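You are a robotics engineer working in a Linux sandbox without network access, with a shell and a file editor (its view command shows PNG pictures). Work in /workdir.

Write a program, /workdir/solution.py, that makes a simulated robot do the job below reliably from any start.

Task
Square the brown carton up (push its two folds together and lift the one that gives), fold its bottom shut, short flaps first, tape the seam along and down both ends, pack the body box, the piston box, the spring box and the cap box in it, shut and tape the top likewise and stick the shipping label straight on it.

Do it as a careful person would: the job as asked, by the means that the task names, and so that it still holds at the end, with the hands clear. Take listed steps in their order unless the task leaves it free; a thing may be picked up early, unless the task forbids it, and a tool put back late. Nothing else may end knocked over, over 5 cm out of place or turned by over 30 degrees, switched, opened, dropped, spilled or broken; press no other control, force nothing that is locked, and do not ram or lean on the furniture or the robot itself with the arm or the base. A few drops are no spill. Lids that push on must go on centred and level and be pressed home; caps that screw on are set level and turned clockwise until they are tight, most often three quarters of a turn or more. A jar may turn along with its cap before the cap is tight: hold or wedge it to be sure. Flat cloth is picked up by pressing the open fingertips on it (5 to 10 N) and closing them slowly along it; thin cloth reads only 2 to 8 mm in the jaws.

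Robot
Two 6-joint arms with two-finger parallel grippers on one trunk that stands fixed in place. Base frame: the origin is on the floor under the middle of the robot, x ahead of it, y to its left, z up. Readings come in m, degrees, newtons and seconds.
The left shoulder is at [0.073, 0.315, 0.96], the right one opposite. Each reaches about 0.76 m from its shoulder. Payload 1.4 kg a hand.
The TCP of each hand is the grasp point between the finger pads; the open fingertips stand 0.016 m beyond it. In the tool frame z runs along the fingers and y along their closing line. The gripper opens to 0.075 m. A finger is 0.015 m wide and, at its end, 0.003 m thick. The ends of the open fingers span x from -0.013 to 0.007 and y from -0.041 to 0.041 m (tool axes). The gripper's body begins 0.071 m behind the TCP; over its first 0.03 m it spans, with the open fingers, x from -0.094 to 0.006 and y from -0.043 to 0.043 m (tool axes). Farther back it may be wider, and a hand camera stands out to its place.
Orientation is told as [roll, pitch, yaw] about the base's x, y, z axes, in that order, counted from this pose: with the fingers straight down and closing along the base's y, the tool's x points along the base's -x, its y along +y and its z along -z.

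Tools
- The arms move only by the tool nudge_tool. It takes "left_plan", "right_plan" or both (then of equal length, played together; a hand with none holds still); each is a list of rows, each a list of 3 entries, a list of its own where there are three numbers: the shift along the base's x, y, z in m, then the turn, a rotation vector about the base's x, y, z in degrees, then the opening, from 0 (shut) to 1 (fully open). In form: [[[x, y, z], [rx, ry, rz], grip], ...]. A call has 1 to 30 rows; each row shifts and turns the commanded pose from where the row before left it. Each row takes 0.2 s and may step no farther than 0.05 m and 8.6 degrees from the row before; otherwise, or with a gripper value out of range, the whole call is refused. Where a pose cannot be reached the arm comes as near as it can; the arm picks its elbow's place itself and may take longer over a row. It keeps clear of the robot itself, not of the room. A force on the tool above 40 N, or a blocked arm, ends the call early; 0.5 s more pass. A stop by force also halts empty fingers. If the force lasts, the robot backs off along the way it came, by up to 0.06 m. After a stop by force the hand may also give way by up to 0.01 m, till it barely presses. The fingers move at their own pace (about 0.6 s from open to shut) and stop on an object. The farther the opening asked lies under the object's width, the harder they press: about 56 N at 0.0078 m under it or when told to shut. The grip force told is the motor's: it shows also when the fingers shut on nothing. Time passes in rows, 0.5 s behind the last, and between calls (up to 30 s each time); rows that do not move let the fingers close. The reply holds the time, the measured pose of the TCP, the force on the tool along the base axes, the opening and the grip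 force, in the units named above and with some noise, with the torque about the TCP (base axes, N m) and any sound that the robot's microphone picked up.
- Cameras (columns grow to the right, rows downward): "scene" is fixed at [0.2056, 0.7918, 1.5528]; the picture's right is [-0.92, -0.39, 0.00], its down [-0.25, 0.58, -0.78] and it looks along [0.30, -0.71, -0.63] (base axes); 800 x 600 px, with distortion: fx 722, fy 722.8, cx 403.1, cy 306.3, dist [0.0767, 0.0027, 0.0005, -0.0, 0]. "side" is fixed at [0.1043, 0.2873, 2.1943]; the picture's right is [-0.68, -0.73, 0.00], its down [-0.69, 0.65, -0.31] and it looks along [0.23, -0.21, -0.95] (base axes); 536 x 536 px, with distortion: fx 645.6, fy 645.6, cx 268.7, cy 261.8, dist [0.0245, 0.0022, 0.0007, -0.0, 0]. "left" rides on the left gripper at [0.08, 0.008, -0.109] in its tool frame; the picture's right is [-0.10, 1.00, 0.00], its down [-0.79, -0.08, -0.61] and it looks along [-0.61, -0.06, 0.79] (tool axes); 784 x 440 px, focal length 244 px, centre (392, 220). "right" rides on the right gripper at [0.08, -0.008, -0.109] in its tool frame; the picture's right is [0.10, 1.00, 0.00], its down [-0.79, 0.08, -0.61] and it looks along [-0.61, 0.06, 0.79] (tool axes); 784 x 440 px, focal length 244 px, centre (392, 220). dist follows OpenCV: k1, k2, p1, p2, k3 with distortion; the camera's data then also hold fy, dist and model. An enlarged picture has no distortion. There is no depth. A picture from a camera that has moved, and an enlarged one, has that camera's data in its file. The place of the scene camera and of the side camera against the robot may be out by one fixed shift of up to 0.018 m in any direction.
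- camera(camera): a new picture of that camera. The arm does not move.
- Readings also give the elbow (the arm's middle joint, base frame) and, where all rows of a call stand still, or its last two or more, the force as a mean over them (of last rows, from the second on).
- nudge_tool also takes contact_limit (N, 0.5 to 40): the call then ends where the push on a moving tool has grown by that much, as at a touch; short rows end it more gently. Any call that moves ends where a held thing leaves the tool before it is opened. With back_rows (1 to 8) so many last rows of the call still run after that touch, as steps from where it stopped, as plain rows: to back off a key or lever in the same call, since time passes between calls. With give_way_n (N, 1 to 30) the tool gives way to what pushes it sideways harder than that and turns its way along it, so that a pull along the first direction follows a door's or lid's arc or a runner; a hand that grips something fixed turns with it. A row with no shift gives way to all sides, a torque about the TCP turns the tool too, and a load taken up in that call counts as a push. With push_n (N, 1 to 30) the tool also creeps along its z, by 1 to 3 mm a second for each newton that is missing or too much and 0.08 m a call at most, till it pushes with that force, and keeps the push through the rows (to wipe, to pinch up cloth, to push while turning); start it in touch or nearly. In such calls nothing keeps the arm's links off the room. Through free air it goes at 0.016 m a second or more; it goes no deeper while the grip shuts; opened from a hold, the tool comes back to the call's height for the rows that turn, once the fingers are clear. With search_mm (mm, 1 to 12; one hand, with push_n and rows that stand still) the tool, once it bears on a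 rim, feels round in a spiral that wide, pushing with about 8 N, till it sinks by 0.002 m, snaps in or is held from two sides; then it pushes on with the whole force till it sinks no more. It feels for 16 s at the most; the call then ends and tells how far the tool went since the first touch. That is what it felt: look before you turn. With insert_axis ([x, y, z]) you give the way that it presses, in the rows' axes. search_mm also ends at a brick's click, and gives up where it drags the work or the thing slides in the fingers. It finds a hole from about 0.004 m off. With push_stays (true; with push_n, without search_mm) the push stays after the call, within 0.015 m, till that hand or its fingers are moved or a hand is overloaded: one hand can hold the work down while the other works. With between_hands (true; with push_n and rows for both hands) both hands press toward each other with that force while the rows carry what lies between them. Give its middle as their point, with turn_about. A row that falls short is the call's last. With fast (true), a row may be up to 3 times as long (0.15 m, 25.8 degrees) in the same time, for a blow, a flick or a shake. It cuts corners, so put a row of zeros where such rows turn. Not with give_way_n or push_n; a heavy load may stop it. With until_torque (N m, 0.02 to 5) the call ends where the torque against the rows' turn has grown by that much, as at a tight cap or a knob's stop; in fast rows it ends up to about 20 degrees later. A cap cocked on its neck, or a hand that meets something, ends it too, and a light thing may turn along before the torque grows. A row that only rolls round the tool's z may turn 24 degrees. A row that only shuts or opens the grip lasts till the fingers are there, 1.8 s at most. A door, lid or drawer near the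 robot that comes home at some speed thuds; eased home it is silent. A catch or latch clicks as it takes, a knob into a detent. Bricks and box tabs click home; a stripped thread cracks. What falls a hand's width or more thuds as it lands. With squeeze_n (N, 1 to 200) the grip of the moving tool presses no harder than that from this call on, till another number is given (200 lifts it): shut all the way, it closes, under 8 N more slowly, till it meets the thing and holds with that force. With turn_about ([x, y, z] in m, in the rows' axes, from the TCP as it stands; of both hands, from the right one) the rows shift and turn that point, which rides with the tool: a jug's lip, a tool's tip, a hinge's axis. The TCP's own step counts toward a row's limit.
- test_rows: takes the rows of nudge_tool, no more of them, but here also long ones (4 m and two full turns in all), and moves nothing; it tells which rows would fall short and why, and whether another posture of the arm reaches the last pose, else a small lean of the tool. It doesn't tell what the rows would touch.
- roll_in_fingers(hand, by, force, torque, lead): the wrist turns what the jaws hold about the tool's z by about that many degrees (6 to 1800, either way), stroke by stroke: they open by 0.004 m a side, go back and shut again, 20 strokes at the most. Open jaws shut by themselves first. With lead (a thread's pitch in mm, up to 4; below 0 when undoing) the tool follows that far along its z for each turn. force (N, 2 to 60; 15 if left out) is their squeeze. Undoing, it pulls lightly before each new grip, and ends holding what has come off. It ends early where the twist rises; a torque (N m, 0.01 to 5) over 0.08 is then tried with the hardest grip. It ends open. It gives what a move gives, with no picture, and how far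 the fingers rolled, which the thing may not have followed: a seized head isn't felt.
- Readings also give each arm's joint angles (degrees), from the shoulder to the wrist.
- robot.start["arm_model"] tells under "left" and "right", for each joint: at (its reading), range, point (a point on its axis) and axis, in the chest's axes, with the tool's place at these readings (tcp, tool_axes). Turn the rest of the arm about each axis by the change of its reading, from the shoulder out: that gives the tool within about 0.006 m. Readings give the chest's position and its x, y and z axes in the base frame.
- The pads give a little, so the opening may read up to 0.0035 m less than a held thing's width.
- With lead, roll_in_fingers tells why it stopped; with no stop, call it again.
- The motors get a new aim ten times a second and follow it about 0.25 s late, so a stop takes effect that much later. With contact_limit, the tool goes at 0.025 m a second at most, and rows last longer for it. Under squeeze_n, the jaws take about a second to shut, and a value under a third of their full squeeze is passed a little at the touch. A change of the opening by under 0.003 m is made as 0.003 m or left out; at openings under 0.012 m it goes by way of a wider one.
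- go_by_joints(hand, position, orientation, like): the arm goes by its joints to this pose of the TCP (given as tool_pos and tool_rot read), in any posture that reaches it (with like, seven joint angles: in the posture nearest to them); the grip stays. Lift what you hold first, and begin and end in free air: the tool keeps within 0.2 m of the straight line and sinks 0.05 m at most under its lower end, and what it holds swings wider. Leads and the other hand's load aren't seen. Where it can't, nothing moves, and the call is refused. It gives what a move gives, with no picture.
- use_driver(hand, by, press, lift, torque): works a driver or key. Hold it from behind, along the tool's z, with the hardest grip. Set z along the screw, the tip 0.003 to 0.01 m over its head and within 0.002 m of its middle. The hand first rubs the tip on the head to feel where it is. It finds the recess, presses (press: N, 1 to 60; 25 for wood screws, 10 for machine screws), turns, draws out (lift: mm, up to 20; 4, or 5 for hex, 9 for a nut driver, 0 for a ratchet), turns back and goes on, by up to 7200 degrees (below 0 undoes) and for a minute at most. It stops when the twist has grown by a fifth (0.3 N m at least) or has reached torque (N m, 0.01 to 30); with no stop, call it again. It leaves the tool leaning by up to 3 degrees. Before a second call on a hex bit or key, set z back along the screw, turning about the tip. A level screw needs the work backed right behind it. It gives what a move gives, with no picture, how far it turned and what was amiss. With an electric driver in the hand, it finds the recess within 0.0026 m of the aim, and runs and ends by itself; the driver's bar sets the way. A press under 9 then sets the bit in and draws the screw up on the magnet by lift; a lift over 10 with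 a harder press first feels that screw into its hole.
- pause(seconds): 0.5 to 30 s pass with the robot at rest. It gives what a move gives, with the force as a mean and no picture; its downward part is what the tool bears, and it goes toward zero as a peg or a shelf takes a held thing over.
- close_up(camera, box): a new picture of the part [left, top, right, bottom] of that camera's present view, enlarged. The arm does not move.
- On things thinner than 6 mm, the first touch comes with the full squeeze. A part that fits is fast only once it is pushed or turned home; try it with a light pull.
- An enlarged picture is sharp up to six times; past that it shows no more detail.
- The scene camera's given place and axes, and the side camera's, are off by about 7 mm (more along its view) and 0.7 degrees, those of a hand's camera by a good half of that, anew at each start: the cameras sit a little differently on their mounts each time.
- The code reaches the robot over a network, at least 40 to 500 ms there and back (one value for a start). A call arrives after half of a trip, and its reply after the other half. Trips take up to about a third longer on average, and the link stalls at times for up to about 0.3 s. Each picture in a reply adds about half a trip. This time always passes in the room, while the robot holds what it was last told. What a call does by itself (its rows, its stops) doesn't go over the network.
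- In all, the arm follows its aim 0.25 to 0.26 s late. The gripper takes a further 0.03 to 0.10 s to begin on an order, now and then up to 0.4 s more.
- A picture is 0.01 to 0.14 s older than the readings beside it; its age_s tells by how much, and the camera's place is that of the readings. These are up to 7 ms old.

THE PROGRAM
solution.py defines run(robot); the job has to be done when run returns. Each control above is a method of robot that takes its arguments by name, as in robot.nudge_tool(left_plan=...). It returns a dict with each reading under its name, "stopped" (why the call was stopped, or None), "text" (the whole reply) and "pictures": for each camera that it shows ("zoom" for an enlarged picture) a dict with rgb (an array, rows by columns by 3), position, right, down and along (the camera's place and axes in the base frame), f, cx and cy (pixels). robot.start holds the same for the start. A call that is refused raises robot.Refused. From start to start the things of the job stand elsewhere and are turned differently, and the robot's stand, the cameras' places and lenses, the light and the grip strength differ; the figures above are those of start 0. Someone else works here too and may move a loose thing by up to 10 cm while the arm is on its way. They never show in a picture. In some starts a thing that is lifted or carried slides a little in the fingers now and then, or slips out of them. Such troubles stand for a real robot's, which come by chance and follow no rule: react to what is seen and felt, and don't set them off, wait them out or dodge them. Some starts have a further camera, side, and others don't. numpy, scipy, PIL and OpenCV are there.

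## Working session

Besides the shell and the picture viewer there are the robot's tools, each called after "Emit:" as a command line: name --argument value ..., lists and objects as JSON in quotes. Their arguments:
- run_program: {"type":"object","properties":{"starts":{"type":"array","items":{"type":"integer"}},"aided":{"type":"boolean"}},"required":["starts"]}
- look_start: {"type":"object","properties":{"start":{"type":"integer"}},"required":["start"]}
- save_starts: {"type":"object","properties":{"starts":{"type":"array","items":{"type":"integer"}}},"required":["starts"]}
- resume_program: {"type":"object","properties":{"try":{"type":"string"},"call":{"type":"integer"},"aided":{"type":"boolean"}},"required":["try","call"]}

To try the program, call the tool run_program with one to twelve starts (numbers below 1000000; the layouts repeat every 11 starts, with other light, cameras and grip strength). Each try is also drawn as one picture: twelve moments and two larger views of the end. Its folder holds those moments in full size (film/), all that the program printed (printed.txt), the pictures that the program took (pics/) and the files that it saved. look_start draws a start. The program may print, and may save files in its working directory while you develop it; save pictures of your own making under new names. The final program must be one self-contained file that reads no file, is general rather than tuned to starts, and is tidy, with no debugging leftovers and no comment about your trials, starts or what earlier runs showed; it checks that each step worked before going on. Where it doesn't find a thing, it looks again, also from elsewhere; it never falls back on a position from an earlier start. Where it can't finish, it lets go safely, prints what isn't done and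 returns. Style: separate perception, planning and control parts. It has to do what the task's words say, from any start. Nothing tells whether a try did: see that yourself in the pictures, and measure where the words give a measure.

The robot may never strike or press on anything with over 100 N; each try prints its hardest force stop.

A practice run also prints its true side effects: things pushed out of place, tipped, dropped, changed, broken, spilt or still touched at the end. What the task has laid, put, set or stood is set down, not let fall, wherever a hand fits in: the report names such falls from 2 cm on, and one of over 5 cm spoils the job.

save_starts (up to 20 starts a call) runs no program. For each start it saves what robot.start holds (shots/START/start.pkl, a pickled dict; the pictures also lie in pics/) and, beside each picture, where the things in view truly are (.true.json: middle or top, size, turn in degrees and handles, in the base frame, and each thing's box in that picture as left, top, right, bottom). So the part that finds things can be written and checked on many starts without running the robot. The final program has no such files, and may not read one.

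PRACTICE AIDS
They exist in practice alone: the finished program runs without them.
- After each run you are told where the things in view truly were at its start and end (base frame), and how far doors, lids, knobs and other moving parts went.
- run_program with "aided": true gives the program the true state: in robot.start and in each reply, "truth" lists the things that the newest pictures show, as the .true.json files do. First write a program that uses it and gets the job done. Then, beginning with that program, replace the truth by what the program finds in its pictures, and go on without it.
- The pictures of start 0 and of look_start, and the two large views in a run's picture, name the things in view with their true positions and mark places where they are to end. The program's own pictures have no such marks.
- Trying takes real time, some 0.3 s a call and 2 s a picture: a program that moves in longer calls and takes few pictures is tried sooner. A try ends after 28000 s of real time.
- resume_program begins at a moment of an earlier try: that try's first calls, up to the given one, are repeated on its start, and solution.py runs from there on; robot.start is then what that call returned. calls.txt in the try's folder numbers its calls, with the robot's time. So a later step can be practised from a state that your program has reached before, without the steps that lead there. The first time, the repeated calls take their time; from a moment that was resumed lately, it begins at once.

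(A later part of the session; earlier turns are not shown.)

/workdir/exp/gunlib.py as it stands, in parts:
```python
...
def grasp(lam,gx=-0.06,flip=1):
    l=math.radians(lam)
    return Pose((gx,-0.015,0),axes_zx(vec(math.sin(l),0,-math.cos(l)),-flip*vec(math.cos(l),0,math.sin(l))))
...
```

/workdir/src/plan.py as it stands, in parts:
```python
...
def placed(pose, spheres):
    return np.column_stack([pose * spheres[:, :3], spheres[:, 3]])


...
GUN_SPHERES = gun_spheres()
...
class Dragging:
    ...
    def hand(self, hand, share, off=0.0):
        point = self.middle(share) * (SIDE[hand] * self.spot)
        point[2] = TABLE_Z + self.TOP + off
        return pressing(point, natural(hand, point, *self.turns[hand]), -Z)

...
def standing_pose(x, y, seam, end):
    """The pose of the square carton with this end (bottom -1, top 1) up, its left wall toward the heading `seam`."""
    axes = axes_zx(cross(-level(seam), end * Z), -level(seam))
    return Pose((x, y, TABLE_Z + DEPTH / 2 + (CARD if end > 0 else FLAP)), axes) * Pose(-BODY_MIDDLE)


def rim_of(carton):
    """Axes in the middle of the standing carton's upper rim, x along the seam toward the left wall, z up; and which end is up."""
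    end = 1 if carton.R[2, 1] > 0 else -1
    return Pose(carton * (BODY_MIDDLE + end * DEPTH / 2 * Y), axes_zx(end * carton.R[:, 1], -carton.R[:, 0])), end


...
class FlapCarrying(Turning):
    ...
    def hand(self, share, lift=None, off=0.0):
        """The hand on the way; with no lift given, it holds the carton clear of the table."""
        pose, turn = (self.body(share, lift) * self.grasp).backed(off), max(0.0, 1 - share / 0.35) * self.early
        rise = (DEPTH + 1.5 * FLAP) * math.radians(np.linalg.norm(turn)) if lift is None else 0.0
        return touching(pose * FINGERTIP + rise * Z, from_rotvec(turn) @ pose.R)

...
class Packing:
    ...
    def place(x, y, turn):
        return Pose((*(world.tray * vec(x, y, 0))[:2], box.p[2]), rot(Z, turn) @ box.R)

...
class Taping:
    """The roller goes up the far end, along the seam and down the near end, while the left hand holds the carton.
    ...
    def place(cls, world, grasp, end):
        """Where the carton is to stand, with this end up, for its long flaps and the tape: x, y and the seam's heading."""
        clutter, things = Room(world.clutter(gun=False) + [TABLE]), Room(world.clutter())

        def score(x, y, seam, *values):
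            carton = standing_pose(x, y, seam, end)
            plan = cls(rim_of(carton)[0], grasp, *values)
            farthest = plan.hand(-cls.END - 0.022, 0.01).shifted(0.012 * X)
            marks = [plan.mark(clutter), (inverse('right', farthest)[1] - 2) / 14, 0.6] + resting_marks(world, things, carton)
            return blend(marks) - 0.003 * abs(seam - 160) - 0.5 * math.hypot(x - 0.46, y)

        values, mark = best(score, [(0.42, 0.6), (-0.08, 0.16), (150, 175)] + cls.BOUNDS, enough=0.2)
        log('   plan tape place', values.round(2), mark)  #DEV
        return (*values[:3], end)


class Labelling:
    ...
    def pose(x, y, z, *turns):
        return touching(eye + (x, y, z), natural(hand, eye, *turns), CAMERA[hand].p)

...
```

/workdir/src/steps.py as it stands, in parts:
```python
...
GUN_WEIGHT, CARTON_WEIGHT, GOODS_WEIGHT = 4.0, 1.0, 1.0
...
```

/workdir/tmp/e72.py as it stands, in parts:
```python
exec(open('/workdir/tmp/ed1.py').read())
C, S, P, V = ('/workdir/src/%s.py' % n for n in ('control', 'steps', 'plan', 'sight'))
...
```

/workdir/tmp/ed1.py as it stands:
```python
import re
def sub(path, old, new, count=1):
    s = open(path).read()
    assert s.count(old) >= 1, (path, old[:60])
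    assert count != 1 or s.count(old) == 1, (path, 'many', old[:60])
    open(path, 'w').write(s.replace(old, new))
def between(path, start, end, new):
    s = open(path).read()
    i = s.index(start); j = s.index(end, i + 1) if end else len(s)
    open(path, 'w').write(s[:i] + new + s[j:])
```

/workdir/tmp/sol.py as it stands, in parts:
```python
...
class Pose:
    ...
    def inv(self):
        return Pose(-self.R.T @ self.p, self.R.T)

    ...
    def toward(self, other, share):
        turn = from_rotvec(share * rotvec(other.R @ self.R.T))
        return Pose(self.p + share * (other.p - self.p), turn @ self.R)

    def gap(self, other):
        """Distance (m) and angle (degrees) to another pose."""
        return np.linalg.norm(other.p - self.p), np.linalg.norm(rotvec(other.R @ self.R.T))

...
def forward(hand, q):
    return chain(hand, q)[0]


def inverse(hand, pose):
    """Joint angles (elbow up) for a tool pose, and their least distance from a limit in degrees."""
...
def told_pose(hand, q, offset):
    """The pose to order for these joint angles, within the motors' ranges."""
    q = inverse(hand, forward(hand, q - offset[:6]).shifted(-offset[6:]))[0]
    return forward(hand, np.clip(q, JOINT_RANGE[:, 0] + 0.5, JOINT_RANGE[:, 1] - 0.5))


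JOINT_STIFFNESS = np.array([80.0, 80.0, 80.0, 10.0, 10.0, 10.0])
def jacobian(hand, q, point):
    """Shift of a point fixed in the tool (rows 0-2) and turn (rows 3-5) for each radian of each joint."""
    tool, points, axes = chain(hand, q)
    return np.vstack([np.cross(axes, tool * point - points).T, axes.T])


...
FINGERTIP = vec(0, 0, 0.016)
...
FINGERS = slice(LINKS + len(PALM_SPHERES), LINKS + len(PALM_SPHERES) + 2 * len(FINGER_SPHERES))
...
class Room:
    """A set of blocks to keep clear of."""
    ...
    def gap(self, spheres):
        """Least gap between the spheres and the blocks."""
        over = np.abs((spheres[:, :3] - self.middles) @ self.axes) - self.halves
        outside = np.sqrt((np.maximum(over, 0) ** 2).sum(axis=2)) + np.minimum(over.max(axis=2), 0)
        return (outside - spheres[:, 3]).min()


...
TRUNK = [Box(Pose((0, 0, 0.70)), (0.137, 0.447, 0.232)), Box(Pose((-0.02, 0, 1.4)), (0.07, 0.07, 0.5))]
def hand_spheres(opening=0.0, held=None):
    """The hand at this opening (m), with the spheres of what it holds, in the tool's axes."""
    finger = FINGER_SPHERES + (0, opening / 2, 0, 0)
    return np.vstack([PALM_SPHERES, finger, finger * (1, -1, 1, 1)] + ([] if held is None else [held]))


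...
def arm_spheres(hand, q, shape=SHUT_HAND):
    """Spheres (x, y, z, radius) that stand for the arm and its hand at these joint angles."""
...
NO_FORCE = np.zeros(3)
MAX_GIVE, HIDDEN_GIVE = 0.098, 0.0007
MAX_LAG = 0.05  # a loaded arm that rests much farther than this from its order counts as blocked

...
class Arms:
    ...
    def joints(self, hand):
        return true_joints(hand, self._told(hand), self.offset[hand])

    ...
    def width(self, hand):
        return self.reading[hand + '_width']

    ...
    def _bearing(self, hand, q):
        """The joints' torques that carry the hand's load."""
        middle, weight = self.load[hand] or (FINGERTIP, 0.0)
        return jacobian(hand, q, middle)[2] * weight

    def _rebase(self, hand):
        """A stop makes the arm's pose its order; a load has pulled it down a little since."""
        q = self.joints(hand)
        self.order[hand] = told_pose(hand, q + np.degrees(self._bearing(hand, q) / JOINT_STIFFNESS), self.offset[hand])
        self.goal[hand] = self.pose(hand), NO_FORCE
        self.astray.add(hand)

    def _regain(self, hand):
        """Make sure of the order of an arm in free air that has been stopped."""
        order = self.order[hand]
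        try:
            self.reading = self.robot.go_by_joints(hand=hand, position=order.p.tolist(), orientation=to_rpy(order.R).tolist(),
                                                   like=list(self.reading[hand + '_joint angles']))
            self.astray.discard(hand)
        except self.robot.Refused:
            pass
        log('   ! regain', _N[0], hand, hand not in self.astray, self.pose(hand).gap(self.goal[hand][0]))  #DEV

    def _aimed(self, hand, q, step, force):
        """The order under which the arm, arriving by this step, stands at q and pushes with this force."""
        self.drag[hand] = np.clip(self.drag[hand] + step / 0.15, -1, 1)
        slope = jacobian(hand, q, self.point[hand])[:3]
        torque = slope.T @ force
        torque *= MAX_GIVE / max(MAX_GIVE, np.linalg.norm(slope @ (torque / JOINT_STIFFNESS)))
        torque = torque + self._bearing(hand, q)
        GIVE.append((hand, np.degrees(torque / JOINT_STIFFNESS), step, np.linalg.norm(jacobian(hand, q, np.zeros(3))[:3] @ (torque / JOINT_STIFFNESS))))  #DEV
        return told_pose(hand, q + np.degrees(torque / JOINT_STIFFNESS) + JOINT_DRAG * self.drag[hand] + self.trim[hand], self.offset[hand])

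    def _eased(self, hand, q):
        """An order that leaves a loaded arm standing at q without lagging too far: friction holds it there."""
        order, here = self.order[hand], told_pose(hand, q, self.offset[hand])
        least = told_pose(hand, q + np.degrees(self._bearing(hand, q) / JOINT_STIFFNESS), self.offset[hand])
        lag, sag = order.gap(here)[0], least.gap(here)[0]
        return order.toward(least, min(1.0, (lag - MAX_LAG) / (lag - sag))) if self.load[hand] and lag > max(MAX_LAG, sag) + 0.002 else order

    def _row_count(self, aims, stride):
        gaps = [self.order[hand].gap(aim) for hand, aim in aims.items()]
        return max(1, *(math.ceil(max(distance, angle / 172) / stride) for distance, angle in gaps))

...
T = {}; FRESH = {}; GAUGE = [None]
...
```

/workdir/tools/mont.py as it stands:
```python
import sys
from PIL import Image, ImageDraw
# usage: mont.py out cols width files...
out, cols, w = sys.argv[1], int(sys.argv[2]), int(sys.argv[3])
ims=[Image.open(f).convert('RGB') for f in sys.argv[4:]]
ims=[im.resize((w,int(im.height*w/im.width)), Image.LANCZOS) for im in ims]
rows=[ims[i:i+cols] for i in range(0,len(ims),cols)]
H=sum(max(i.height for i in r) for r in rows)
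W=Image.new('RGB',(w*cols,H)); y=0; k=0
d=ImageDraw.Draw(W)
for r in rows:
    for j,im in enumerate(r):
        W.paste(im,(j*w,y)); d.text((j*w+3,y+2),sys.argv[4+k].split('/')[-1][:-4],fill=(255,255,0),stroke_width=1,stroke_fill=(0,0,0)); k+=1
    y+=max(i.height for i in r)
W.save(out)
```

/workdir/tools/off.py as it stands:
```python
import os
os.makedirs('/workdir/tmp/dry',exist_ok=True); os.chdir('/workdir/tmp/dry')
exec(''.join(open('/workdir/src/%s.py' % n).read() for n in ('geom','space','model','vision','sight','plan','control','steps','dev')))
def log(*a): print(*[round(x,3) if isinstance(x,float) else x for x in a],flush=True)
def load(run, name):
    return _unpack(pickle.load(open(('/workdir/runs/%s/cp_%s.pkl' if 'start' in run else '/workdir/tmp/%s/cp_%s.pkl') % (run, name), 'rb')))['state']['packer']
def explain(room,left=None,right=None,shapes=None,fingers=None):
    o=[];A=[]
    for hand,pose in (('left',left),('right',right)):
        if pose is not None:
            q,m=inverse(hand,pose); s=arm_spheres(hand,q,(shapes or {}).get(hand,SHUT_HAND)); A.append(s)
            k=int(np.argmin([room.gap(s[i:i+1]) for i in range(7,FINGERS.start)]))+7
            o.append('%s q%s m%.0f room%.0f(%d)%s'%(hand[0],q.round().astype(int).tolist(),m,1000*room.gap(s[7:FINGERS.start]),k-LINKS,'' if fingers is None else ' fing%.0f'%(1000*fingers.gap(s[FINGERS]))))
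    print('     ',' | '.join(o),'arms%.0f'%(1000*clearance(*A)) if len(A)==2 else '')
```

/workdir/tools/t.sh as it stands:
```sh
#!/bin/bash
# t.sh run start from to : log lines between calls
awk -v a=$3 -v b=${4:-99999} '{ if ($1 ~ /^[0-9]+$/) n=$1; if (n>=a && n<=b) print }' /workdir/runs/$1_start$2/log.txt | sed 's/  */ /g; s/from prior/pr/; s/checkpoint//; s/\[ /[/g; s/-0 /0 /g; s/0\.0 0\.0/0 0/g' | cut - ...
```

```bash
cd /workdir; export CUT=170; tools/t.sh 072 48 298 318; ls runs/072_start48/pics | grep png | awk -F_ '$1>=300 && $1<=316' | tr '\n' ' '; python3 tools/mont.py tmp/m.png 2 640 $(ls runs/072_start48/pics/*.png | awk -F'[/_]' '$5>=305 && $5<=312' | grep -E "scene|side" | head -2) runs/072_start48/film/11*.png runs/072_start41/film/11*.png
```

```text
300 move t632 R 409 -294 771 e 0 1 0/0 0 0 F 1 0 1 w54
301 move t634 R 407 -295 769 e -2 0 -2/0 0 0 F 1 2 2 w22
302 move t636 R 410 -295 855 e 2 0 -1/0 0 0 F 0 1 -4 w22
 plan tape [13.42 0. 54. 0.06 80. -40.56 -64.42] 0.24
303 tape_far t647 R 581 -185 1059 e -45 -121 -29/-7 18 -14 F 0 -1 0 w0 lag111
 !! STOP 303 stopped in row 20 (right hand): the held thing left the tool; the commanded pose is now the measured one ['stopped in row 20 (right hand): the held thing lef
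!! RETRY 303 seal an arm was stopped on its way
304 move t648 L 434 6 939 e 0 0 -0/0 0 0 F -1 1 4 w28 | R 579 -187 1034 e -2 -2 -25/-1 5 -1 F 0 0 -1 w0
305 move t650 L 434 6 939 e 0 0 1/0 0 0 F 0 1 4 w48
306 move t652 R 579 -187 1034 e -1 -2 -25/-1 5 -1 F 0 -1 0 w0
307 move t654 R 579 -187 1034 e -1 -2 -25/-1 5 -1 F -2 0 0 w20
308 move t656 L 399 23 977 e -11 9 -13/3 3 0 F 0 0 0 w48 | R 560 -217 1069 e -3 -3 -33/-1 6 -1 F -1 1 -1 w20
 see 312 carton 0.66/0.56/0.60/0.82/0.66 (siscleri) at [0.489 -0.014 0.864] h-22 pr [-15. 6.] 2.3 open 89/89 ERR 1.4 -0.9 0.5 | -0 0 -0.5
 ! regain 313 left True (np.float64(0.006491254841066132), np.float64(1.376175450744026))
 ! regain 314 right True (np.float64(0.020483259904323047), np.float64(3.314412350808519))
315 let_go t666 L 300 359 1032 e 0 -1 2/0 0 0 F 1 -1 0 w48 | R 300 -360 1033 e 0 0 3/0 0 0 F 1 0 0 w20
 see 319 gun 0.01/0.00/0.09/0.14/0.16/0.00/0.11/0.11 (siscleri) at [0.675 -0.275 0.769] h-161 pr [85. -69.] 40.0
303_side.png 304_scene.png 307_side.png 308_scene.png 309_left.png 
```

View /workdir/tmp/m.png

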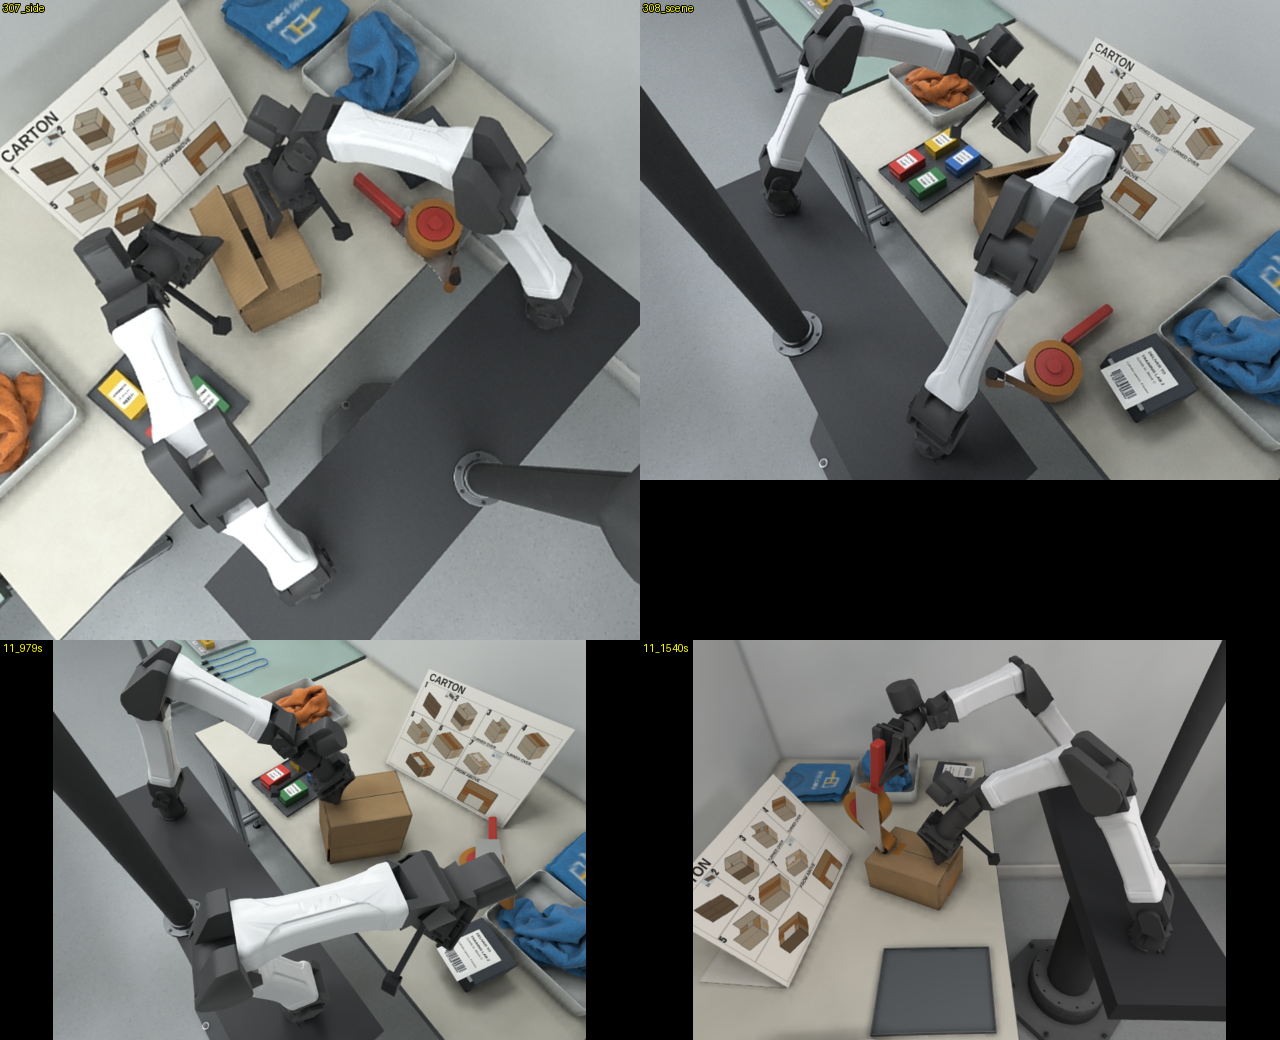

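```bash
cd /workdir; cat > tmp/e73.py <<'EOF'
exec(open('/workdir/tmp/ed1.py').read())
C, S, P, V = ('/workdir/src/%s.py' % n for n in ('control', 'steps', 'plan', 'sight'))
sub(C, "MAX_LAG = 0.05  # a loaded arm that rests much farther than this from its order counts as blocked",
 "# An arm counts as blocked if it rests too far from its order: it may lag by so much, and by so much more for each newton that it pushes with.\nFREE_LAG, LAG_PER_NEWTON, LOADED_LAG = 0.034, 0.005, 0.045")
sub(C, "        torque *= MAX_GIVE / max(MAX_GIVE, np.linalg.norm(slope @ (torque / JOINT_STIFFNESS)))\n",
 "        give = np.linalg.norm(slope @ (torque / JOINT_STIFFNESS))\n        torque /= max(1.0, give / MAX_GIVE, (give - LAG_PER_NEWTON * np.linalg.norm(force)) / FREE_LAG)\n")
between(C, "    def _eased(self", "    def _row_count", '''    def _eased(self, hand, q):
        """An order that leaves a loaded arm standing at q without lagging too far: friction holds it there."""
        order, here = self.order[hand], told_pose(hand, q, self.offset[hand])
        least = told_pose(hand, q + 0.88 * np.degrees(self._bearing(hand, q) / JOINT_STIFFNESS), self.offset[hand])
        lag, sag = order.gap(here)[0], least.gap(here)[0]
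        if self.load[hand] is None or lag < max(LOADED_LAG, sag) + 0.002:
            return order
        return order.toward(least, min(1.0, (lag - LOADED_LAG) / (lag - sag)))

''')
between(C, "    def _rebase(self", "    def _regain", '''    def _rebase(self, hand):
        """A stop makes the arm's pose its order; a load has pulled it part of the way down since."""
        q = self.joints(hand)
        sunk = 0.6 * np.degrees(self._bearing(hand, q) / JOINT_STIFFNESS) if self.width(hand) > 0.01 else 0.0
        self.order[hand] = told_pose(hand, q + sunk, self.offset[hand])
        self.goal[hand] = self.pose(hand), NO_FORCE
        self.astray.add(hand)

''')
sub(P, "(inverse('right', farthest)[1] - 2) / 14, 0.6]", "(inverse('right', farthest)[1] - 12) / 40, 0.6]")
sub(P, "[(0.42, 0.6), (-0.08, 0.16), (150, 175)] + cls.BOUNDS", "[(0.42, 0.545), (-0.08, 0.16), (150, 175)] + cls.BOUNDS")
EOF
python3 tmp/e73.py; grep -n "def resting_marks" -A7 src/plan.py; cat > tmp/o9.py <<'EOF'
exec(open('/workdir/tools/off.py').read())
np.set_printoptions(suppress=True, linewidth=200)
import sys
_l=[]
def log(*a): _l.append(a)
for n in sys.argv[1:]:
  for cp,end in (('short-1',-1),('short1',1)):
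    try: P = load(n, cp)
    except FileNotFoundError: continue
    w = P.world
    x,y,seam,_ = Taping.place(w, P.taping_grasp, end); v=_l[-1][1]
    s = Taping(rim_of(standing_pose(x,y,seam,end))[0], P.taping_grasp, *v[3:])
    mid=P.taping_grasp.inv().p
    def sag(h):
        q=inverse('right',h)[0]; return 1000*forward('right',q+np.degrees(jacobian('right',q,mid)[2]*GUN_WEIGHT/JOINT_STIFFNESS)).gap(h)[0]
    far=s.hand(-s.END-0.022,0.01); near=s.hand(s.END+0.005,-s.DROP); gun = hand_spheres(0.022, placed(s.grasp.inv(), GUN_SPHERES))
    ql=inverse('left',s.steady)[0]; sl=jacobian('left',ql,FINGERTIP)[:3]; k=1/np.linalg.norm(sl@(sl.T@Z/JOINT_STIFFNESS))
    print(n[-2:],end,v.round(2)[:7],'mark %.2f'%_l[-1][2],'J3 %.0f'%inverse('right',far)[0][2],'sag %.0f %.0f'%(sag(far),sag(s.hand(s.END,-s.DROP,42))),'trunk %.0f'%(1000*Room(TRUNK).gap(arm_spheres('right',inverse('right',near)[0],gun)[7:FINGERS.stop])),'k %.0f'%k, 'edge %.3f'%w.edge)
EOF
(python3 tmp/o9.py 072_start33 072_start41 072_start45 072_start46 072_start47 071_start37 > tmp/a.txt &  python3 tmp/o9.py 072_start49 072_start50 072_start51 072_start53 072_start54 > tmp/b.txt; wait); cat tmp/a.txt tmp/b.txt
```

```text
258:def resting_marks(world, clutter, carton):
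259-    """How well the square carton keeps off other things and the table's edge."""
260-    bulk = placed(carton, BULK)
261-    overhang = 0.0 if abs(carton.R[2, 1]) > 0.7 else 0.06
262-    return [(clutter.gap(bulk) - 0.018) / 0.02, (bulk[:, 0].min() + overhang - world.edge - 0.01) / 0.02]
263-
264-
265-def flap_face(rim, outward, fold, radius, along):
33 -1 [  0.52  -0.03 156.3   13.79  24.5   57.12   0.06] mark 0.17 J3 61 sag 42 45 trunk 53 k 175 edge 0.373
33 1 [  0.55   0.07 157.35  14.    33.57  54.     0.  ] mark -0.15 J3 53 sag 50 47 trunk 4 k 171 edge 0.373
41 -1 [  0.49  -0.02 160.32  12.87  37.56  55.89   0.06] mark 0.20 J3 60 sag 39 43 trunk 27 k 208 edge 0.323
41 1 [  0.55  -0.02 150.     8.77  30.95  54.    -0.01] mark 0.01 J3 62 sag 44 42 trunk 10 k 162 edge 0.323
45 -1 [  0.48  -0.06 157.11  13.86  36.24  54.     0.06] mark 0.17 J3 62 sag 38 40 trunk 24 k 185 edge 0.278
45 1 [  0.54  -0.03 152.16  13.64  38.24  54.    -0.01] mark 0.10 J3 66 sag 44 41 trunk 15 k 163 edge 0.278
46 -1 [  0.47  -0.08 161.94  13.97  33.63  54.     0.06] mark 0.14 J3 58 sag 35 41 trunk 23 k 179 edge 0.228
46 1 [  0.48  -0.07 150.1   13.8   37.73  54.    -0.  ] mark -0.14 J3 89 sag 40 34 trunk 5 k 171 edge 0.228
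47 -1 [  0.49  -0.03 157.21  14.    35.15  54.59   0.06] mark 0.18 J3 59 sag 40 41 trunk 21 k 208 edge 0.288
47 1 [  0.54  -0.   151.54  14.    37.33  54.02   0.06] mark 0.10 J3 63 sag 46 42 trunk 17 k 213 edge 0.288
37 -1 [  0.49  -0.06 157.14  14.    40.    54.     0.06] mark 0.18 J3 60 sag 38 40 trunk 26 k 197 edge 0.268
37 1 [  0.53   0.   153.31  13.82  31.85  54.03  -0.01] mark 0.04 J3 65 sag 45 41 trunk 11 k 150 edge 0.268
49 -1 [  0.48  -0.02 159.44  13.93  39.91  54.     0.06] mark 0.20 J3 63 sag 40 42 trunk 24 k 191 edge 0.333
49 1 [  0.55  -0.03 150.32  13.11  37.03  54.    -0.01] mark 0.05 J3 68 sag 45 42 trunk 12 k 162 edge 0.333
50 -1 [  0.48  -0.05 159.53  13.93  38.05  54.     0.06] mark 0.18 J3 59 sag 38 41 trunk 22 k 180 edge 0.243
50 1 [  0.49  -0.   157.6   14.    37.41  54.    -0.  ] mark -0.07 J3 73 sag 43 39 trunk 5 k 210 edge 0.243
51 -1 [  0.48  -0.06 156.87  13.92  36.79  54.     0.06] mark 0.17 J3 62 sag 38 40 trunk 25 k 187 edge 0.288
51 1 [  0.54   0.01 150.2   14.    38.97  54.     0.06] mark 0.11 J3 64 sag 47 41 trunk 18 k 207 edge 0.288
53 -1 [  0.49  -0.01 159.29  13.57  36.05  54.     0.06] mark 0.20 J3 63 sag 40 43 trunk 27 k 195 edge 0.338
53 1 [  0.55  -0.02 150.98   9.85  27.94  54.    -0.01] mark 0.01 J3 61 sag 45 43 trunk 10 k 163 edge 0.338
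54 -1 [  0.49   0.02 159.68  13.3   31.88  54.     0.06] mark 0.20 J3 64 sag 43 45 trunk 33 k 228 edge 0.338
54 1 [  0.55   0.06 154.4    8.36  30.4   54.    -0.01] mark -0.21 J3 50 sag 48 46 trunk 3 k 143 edge 0.338
```

```bash
cd /workdir && ls && wc -l src/*.py exp/m1.py exp/j1.py && cat tools/mk.sh && cat exp/m1.py && cat exp/j1.py
```

```text
__pycache__
exp
old
pics
runs
shots
solution.py
src
start0
tmp
tools
   287 src/control.py
   136 src/dev.py
   220 src/geom.py
    10 src/keys.py
   120 src/model.py
   883 src/plan.py
   209 src/sight.py
   188 src/space.py
   891 src/steps.py
   259 src/vision.py
    70 src/world_dev.py
    49 exp/m1.py
     2 exp/j1.py
  3324 total
#!/bin/bash
# mk.sh files : build an experiment into solution.py
cd /workdir; cat src/geom.py src/space.py src/model.py src/vision.py src/sight.py src/plan.py src/control.py src/steps.py src/dev.py exp/m1.py "$@" > solution.py; python3 -m py_compile solution.py; python3 -m pyflakes solution.py 2>/dev/null | head
CP = []
def begin(robot, resume=None):
    robot = Counted(robot)
    if resume:
        arms = Arms(robot); P = restore(*resume, arms)['packer']; P.arms = P.eyes.arms = arms; P.eyes.world = P.world; _CAMS['all'] = P.eyes.cameras.fixed
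    else:
        P = Packer(robot); arms = P.arms
    WORLD.append(P.world)
    def cp(name):
        checkpoint(name, arms, {'packer': P})
    CP[:] = [cp]
    return P, arms, P.world, cp
def peek(P, hand, target, eye, name, radius=0.09):
    arms = P.arms
    arms.travel(P.world.room(), **{hand: plan_look(P.world.room(), hand, target, eye, arms.shape(hand))})
    _CAMS[hand] = arms.picture(hand); zoom(arms, hand, target, radius, name)
def peek_tape(P):
    rim = rim_of(P.world.carton)[0]
    peek(P, 'left', rim * vec(0.11, 0, -0.02), rim * vec(0.22, -0.10, 0.08), 'near')
    peek(P, 'left', rim * vec(-0.11, 0, -0.02), rim * vec(-0.19, -0.14, 0.08), 'far')
def job(robot, resume=None, first=0, last=None):
    go(begin(robot, resume)[0], first, last)
def go(P, first=0, last=None):
    names = [name for name, _ in P.steps()]
    try:
        for name, step in P.steps()[names.index(first) if first else 0:names.index(last) + 1 if last else None]:
            t = time.process_time(); step(); CP[0](name); log('   cpu', time.process_time() - t)
    except (Failed, AssertionError) as e:
        log('!! FAILED', _N[0], e)
    except Exception:
        import traceback; log('!! FAILED', _N[0], traceback.format_exc())
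if DRY:
    exec(open('/workdir/src/keys.py').read())
    def _survey(P):
        n = which(P.arms.robot); w = P.world; L = _LAYOUT[n % 11]; G = pickle.load(open('/workdir/tmp/worlds.pkl', 'rb'))
        for k, name in NAMES.items():
            w.note(k, Pose(*G[n % 11][k]) if n % 11 in G else Pose(L[name]['centre'], rot(Z, L[name]['yaw'])))
        w.edge, w.gun_home = w.tray.p[0] - 0.16, w.gun; P.arms.travel(UNKNOWN_ROOM, **REST)
    def _follow(E, name, *states, views=None):
        if states and E.world.opening < 5: E.world.opening = states[0][1]
        if E.world.opening == 88: E.world.opening = 90
        E.support = 1.0
        return True
    Packer.survey, Eyes.follow = _survey, _follow
    Eyes.look = lambda *a: []
    Packer.look_label = Packer.watch = lambda *a: None
    spy = lambda arms: None
    Eyes.on_feeder, Eyes.laid_label = (lambda E: False), (lambda E, p: p)
    Eyes.patch = lambda *a: np.ones((4, 4), bool)
def run(robot):
    job(robot)
```

```bash
cd /workdir && cat tools/dr.sh tools/s.sh tools/t.sh; cat src/dev.py
```

```text
#!/bin/bash
# dr.sh prefix n n n : dry runs of solution.py on two cores into tmp/<prefix><n>dry
cd /workdir; p=$1; shift; [ "$p" = "-" ] && p=""; cp solution.py tmp/sol.py
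printf "%s\n" "$@" | xargs -P 2 -I{} sh -c "python3 tools/dry.py {} $p{} /workdir/tmp/sol.py > tmp/dry_{}.out 2>&1"
for n in "$@"; do echo -n "$n: "; grep -E "^   plan (${W:-flap carry|square|crease|label|tip|tape place})|FAILED|RETRY" tmp/$p${n}dry/log.txt | sed -E "s/\[[^]]*\]//; s/ *plan //; s/flap carry/c/; s/[(),']//g; s/  */ /g; s/right/R/; s/left/L/" | tr '\n' ';'; echo " margin $(grep '!! margin' tmp/$p${n}dry/log.txt | awk '{print $5}' | sort -n | head -1) arms $(grep '!! arms' tmp/$p${n}dry/log.txt | awk '{print $4}' | sort -n | head -1)"; done
#!/bin/bash
# s.sh run [starts] : short summary of a run
r=$1; shift
for d in ${@:-$(ls -d /workdir/runs/${r}_start* | sed 's/.*start//')}; do echo "== $d (layout $((d % 11)))"; f=/workdir/runs/${r}_start$d/log.txt
 grep '== checkpoint' $f | awk '{printf "%s:%s ", $3, $5}'; echo
 grep -E '!! (RETRY|FAILED|STOP)' $f | sed 's/stopped in //; s/; the commanded.*//; s/  */ /g' | cut -c1-130 | head -${N:-14}
done
#!/bin/bash
# t.sh run start from to : log lines between calls
awk -v a=$3 -v b=${4:-99999} '{ if ($1 ~ /^[0-9]+$/) n=$1; if (n>=a && n<=b) print }' /workdir/runs/$1_start$2/log.txt | sed 's/  */ /g; s/from prior/pr/; s/checkpoint//; s/\[ /[/g; s/-0 /0 /g; s/0\.0 0\.0/0 0/g' | cut -c1-${CUT:-170}

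# ---- development helpers ----
from PIL import Image
import pickle, time, sys, os
np.set_printoptions(precision=3, suppress=True, linewidth=170)
_LOG = open('log.txt', 'w')
T = {}; FRESH = {}; GAUGE = [None]
DRY = os.getcwd().endswith('dry')
_N = [0]
def log(*a):
    print(*[round(x, 3) if isinstance(x, float) else x for x in a], file=_LOG, flush=True)
def truth(r):
    for D in (T, FRESH): D.update({t['name'].replace('brown carton ', ''): t for t in r.get('truth') or []})
class Counted:
    def __init__(self, robot, n=0):
        self._r = robot; self.start = robot.start; self.Refused = robot.Refused; _N[0] = n; truth(robot.start)
    def __getattr__(self, name):
        def call(**kw):
            r = getattr(self._r, name)(**kw); _N[0] += 1; truth(r); return r
        return call
def angles():
    t = T
    if 'brown carton' in t:
        log('      ', ' '.join('%s=%.0f' % (''.join(w[0] for w in n.replace('back', 'k').split()[:2]), t[n]['now']) for n in sorted(t, key=lambda n: n.split()[1:2]) if 'now' in t[n] and (abs(t[n]['now']) > 1.5) and n not in ('back wall', 'right wall')), '|', *[t['brown carton'][k] for k in ('centre', 'yaw', 'tilt')])
QUIET = [False]; WORLD = []; GIVE = []; LAG = [0, {}]
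def trace(arms, ways):
    r = arms.reading
    f = lambda v, k=1: ' '.join('%.0f' % (k * x) for x in v)
    out = []
    for h, way in ways.items():
        P, W = arms.pose(h), forward(h, way[-1][0])
        out.append('%s %s e %s/%s F %s w%.0f' % (h[0].upper(), f(P.p, 1000), f(P.p - W.p, 1000), f(rotvec(P.R @ W.R.T)), f(r[h + '_force']), 1000 * r[h + '_width']))
        g = max([x for x in GIVE if x[0] == h], key=lambda x: np.abs(x[1] + 1.25 * x[2]).max(), default=None)
        if g and np.abs(g[1]).max() > 8: out[-1] += ' g%d:%.0f%+.0f,%.0f' % (np.abs(g[1] + 1.25 * g[2]).argmax() + 1, g[1][np.abs(g[1] + 1.25 * g[2]).argmax()], 1.25 * g[2][np.abs(g[1] + 1.25 * g[2]).argmax()], 1000 * g[3])
        if LAG[1].get(h, 0) > 0.045: out[-1] += ' lag%.0f%s' % (1000 * LAG[1][h], '*' * LAG[0])
        m = min(inverse(h, forward(h, q))[1] for q, _ in way)
        if m < 2: log('   !! margin', _N[0], h, round(m, 1), way[-1][0].round())
    GIVE.clear()
    if not QUIET[0]: log(_N[0], sys._getframe(3).f_code.co_name[:8], 't%.0f' % r['clock'], ' | '.join(out))
    extra = [l[:150] for l in r['text'].split('\n') if l and not l.startswith(('left_', 'right_', 'chest', 'clock', 'left joints', 'right joints', 'stops so far'))]
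    if extra or r['stopped']:
        log('   !! STOP' if r['stopped'] else '   !', _N[0], (r['stopped'] or '')[:110], extra)
    n = len(next(iter(ways.values())))
    c = min(clearance(*[arm_spheres(h, ways[h][i][0] if h in ways else arms.joints(h), arms.shape(h)) for h in SIDE]) for i in range(n))
    if WORLD and WORLD[0].edge and sys._getframe(3).f_code.co_name not in ('steer', 'bend', 'push', 'lift_fold', 'pinch', 'carry_by_flap', 'fold_long_flaps', 'fold_short_flaps'):
        room = WORLD[0].room()
        for h, way in ways.items():
            g = min(room.gap(arm_spheres(h, q, arms.shape(h))[7:FINGERS.start]) for q, _ in way[-1:] + way[::3])
            if g < 0: log('   !! body', _N[0], sys._getframe(3).f_code.co_name, h, round(g, 3))
    if c < 0.02: log('   !! arms', _N[0], round(c, 3))
def seen(arms, reply):
    pass
_CAMS = {}
def project(pic, pts):
    d = np.atleast_2d(pts) - pic['position']; z = d @ pic['along']
    return np.c_[pic['cx'] + pic['f'] * (d @ pic['right']) / z, pic['cy'] + pic['f'] * (d @ pic['down']) / z]
def keep(arms, pic, name):
    Image.fromarray(pic['rgb']).save(name + '.png')
    pickle.dump({'pic': {k: v for k, v in pic.items() if k != 'rgb'}, 'state': {k: v for k, v in arms.reading.items() if k not in ('pictures', 'truth')}, 'truth': dict(T)}, open(name + '.pkl', 'wb'))
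def shot(arms, cam, name):
    pic = arms.picture(cam); keep(arms, pic, name); return pic
def zoom(arms, cam, point, radius, name):
    if cam not in _CAMS:
        _CAMS[cam] = (arms.robot.start.get('pictures') or {}).get(cam) or arms.picture(cam)
    pic = _CAMS[cam]
    u, v = project(pic, point)[0]
    s = radius * pic['f'] / np.linalg.norm(point - pic['position'])
    H, W = pic['rgb'].shape[:2]
    sx, sy = min(s * W / H, W / 2), min(s, H / 2)
    u, v = np.clip(u, sx, W - sx), np.clip(v, sy, H - sy)
    keep(arms, arms.picture(cam, [u - sx, v - sy, u + sx, v + sy]), name)
def _pack(v):
    if isinstance(v, Pose): return ('Pose', v.p, v.R)
    if isinstance(v, dict): return {k: _pack(x) for k, x in v.items()}
    if isinstance(v, (tuple, list)): return type(v)(_pack(x) for x in v)
    if type(v).__module__ not in ('builtins', 'numpy') and hasattr(v, '__dict__'): return ('Obj', type(v).__name__, _pack({k: x for k, x in vars(v).items() if k not in ('arms', 'matches', 'frames') and (k != 'world' or type(v).__name__ == 'Packer')}))
    return v
def _unpack(v):
    if isinstance(v, tuple) and len(v) == 3 and isinstance(v[0], str) and v[0] == 'Pose': return Pose(v[1], v[2])
    if isinstance(v, tuple) and len(v) == 3 and isinstance(v[0], str) and v[0] == 'Obj':
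        o = object.__new__(globals()[v[1]]); vars(o).update(_unpack(v[2])); return o
    if isinstance(v, dict): return {k: _unpack(x) for k, x in v.items()}
    if isinstance(v, (tuple, list)): return type(v)(_unpack(x) for x in v)
    return v
def checkpoint(name, arms, state):
    log('== checkpoint', name, 'call', _N[0])
    pickle.dump(_pack({'n': _N[0], 'arms': {k: v for k, v in vars(arms).items() if k not in ('robot', 'reading')}, 'state': state, 'gauge': GAUGE[0], 'T': dict(T)}), open('cp_%s.pkl' % name, 'wb'))
def restore(run, name, arms):
    S = _unpack(pickle.load(open(('/workdir/runs/%s/cp_%s.pkl' if 'start' in run else '/workdir/tmp/%s/cp_%s.pkl') % (run, name), 'rb')))
    GAUGE[0] = S['gauge']; vars(arms).update(S['arms']); _N[0] = S['n']
    if os.getcwd().endswith('dry'):
        arms.robot._r.P = dict(arms.order); arms.reading = arms.robot._r.reply()
    for k, v in S['T'].items(): T.setdefault(k, v)
    return S['state']

NAMES = {'carton': 'brown carton', 'gun': 'red tape gun', 'label': 'shipping label', 'tray': 'grey goods tray', **{k: k for k in GOODS}}
def gauge(P):
    things = P.world.things(); use = [k for k in things if NAMES[k] in T]
    if not use: return
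    a = np.array([things[k].p for k in use]); b = np.array([T[NAMES[k]]['centre'] for k in use]); b[:, 2] = a[:, 2]
    u, _, v = np.linalg.svd((b - b.mean(0))[:, :2].T @ (a - a.mean(0))[:, :2]); R = np.eye(3); R[:2, :2] = u @ v
    G = GAUGE[0] = Pose(b.mean(0) - R @ a.mean(0), R)
    log('   gauge', (1000 * (G * vec(.45, 0, 0) - (.45, 0, 0))).round(1), heading(R[:, 0]), dict(zip(use, (1000 * (G * a - b))[:, :2].round().tolist())), P.arms.offset)
def true_carton(F):
    opening = F['left wall']['now'] if 'left wall' in F else 180 - F['back wall']['now'] if 'back wall' in F else T.get('left wall', {'now': 2})['now']
    flaps = {(w, e): T[n]['now'] for w, e in FLAPS for n in ['%s %s flap' % (w, 'top' if e > 0 else 'bottom')] if n in T}
    a, b = [], []
    for k, box in carton_boxes(Pose(), opening, flaps).items():
        name = 'brown carton' if k == 'front' else k + ' wall' if isinstance(k, str) else '%s %s flap' % (k[0], 'top' if k[1] > 0 else 'bottom')
        if name in F: a.append(box.frame.p); b.append(F[name]['centre'])
    if len(a) < 3: return None, opening, flaps
    a, b = np.array(a), np.array(b)
    u, _, v = np.linalg.svd((b - b.mean(0)).T @ (a - a.mean(0))); R = u @ np.diag([1, 1, np.linalg.det(u @ v)]) @ v
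    return (GAUGE[0] or Pose()).inv() * Pose(b.mean(0) - R @ a.mean(0), R), opening, flaps
def flap_text(flaps, seen=None):
    return ' '.join('%s%s=%.0f%s' % (w.replace('back', 'k')[0], 'bt'[e > 0], v, '' if seen is None else '/%.0f' % seen.get((w, e), 0)) for (w, e), v in sorted(flaps.items(), key=lambda i: i[0][::-1]) if (abs(v) > 1.5 if seen is None else abs(v - seen.get((w, e), 0)) > 4))
def spy(arms):
    FRESH.clear(); arms.picture('side' if 'side' in _CAMS.setdefault('all', list(arms.robot.start.get('pictures') or ['side'])) else 'scene')
    if FRESH:
        C, opening, flaps = true_carton(FRESH)
        if C: log('   spy', C * BODY_MIDDLE, 'x', C.R[:, 0].round(2), 'y', C.R[:, 1].round(2), 'open %.0f' % opening, flap_text(flaps))
def judge(eyes, name, views, states, fits):
    support, pose, opening, flaps = max(fits, key=lambda f: f[0]); f = lambda v: ' '.join('%.1f' % x for x in v)
    mid = BODY_MIDDLE if name == 'carton' and opening > 50 else vec(0, 0, 0)
    text = '%s (%s) at %s h%.0f from prior %s %.1f' % ('/'.join('%.2f' % x[0] for x in fits), ''.join(v.camera[:2] for v in views), (pose * mid).round(3), heading(pose.R[:, np.abs(pose.R[2]).argmin() if name != 'carton' else 0 if abs(pose.R[2, 0]) < .7 else 1]), (1000 * (pose * mid - states[0][0] * mid))[:2].round(), states[0][0].gap(pose)[1])
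    C = None
    if name == 'carton' and FRESH:
        C, o, F = true_carton(FRESH); text += ' open %.0f/%.0f %s' % (o, opening, flap_text(F, flaps))
    elif NAMES[name] in FRESH:
        t = FRESH[NAMES[name]]; C = (GAUGE[0] or Pose()).inv() * Pose(t['centre'], rot(Z, t['yaw'])); text += ' tilt %s' % t['tilt']
        if name in GOODS and C.gap(pose)[1] > 90: C = C * Pose(R=rot(Z, 180))
    if C:
        e, r = 1000 * (pose * mid - C * mid), rotvec(pose.R @ C.R.T); text += ' ERR %s | %s' % (f(e), f(r))
        if np.linalg.norm(e) > 5 or np.linalg.norm(r) > 3.5: text += ' !!'
    log('   see', _N[0], name, text)
    pickle.dump(_pack({'name': name, 'states': states, 'world': eyes.world, 'true': C, 'truth': dict(FRESH), 'views': [(v.camera, v.call, v.pose, v.spheres, v.white) for v in views]}), open('see_%04d.pkl' % _N[0], 'wb'))
```

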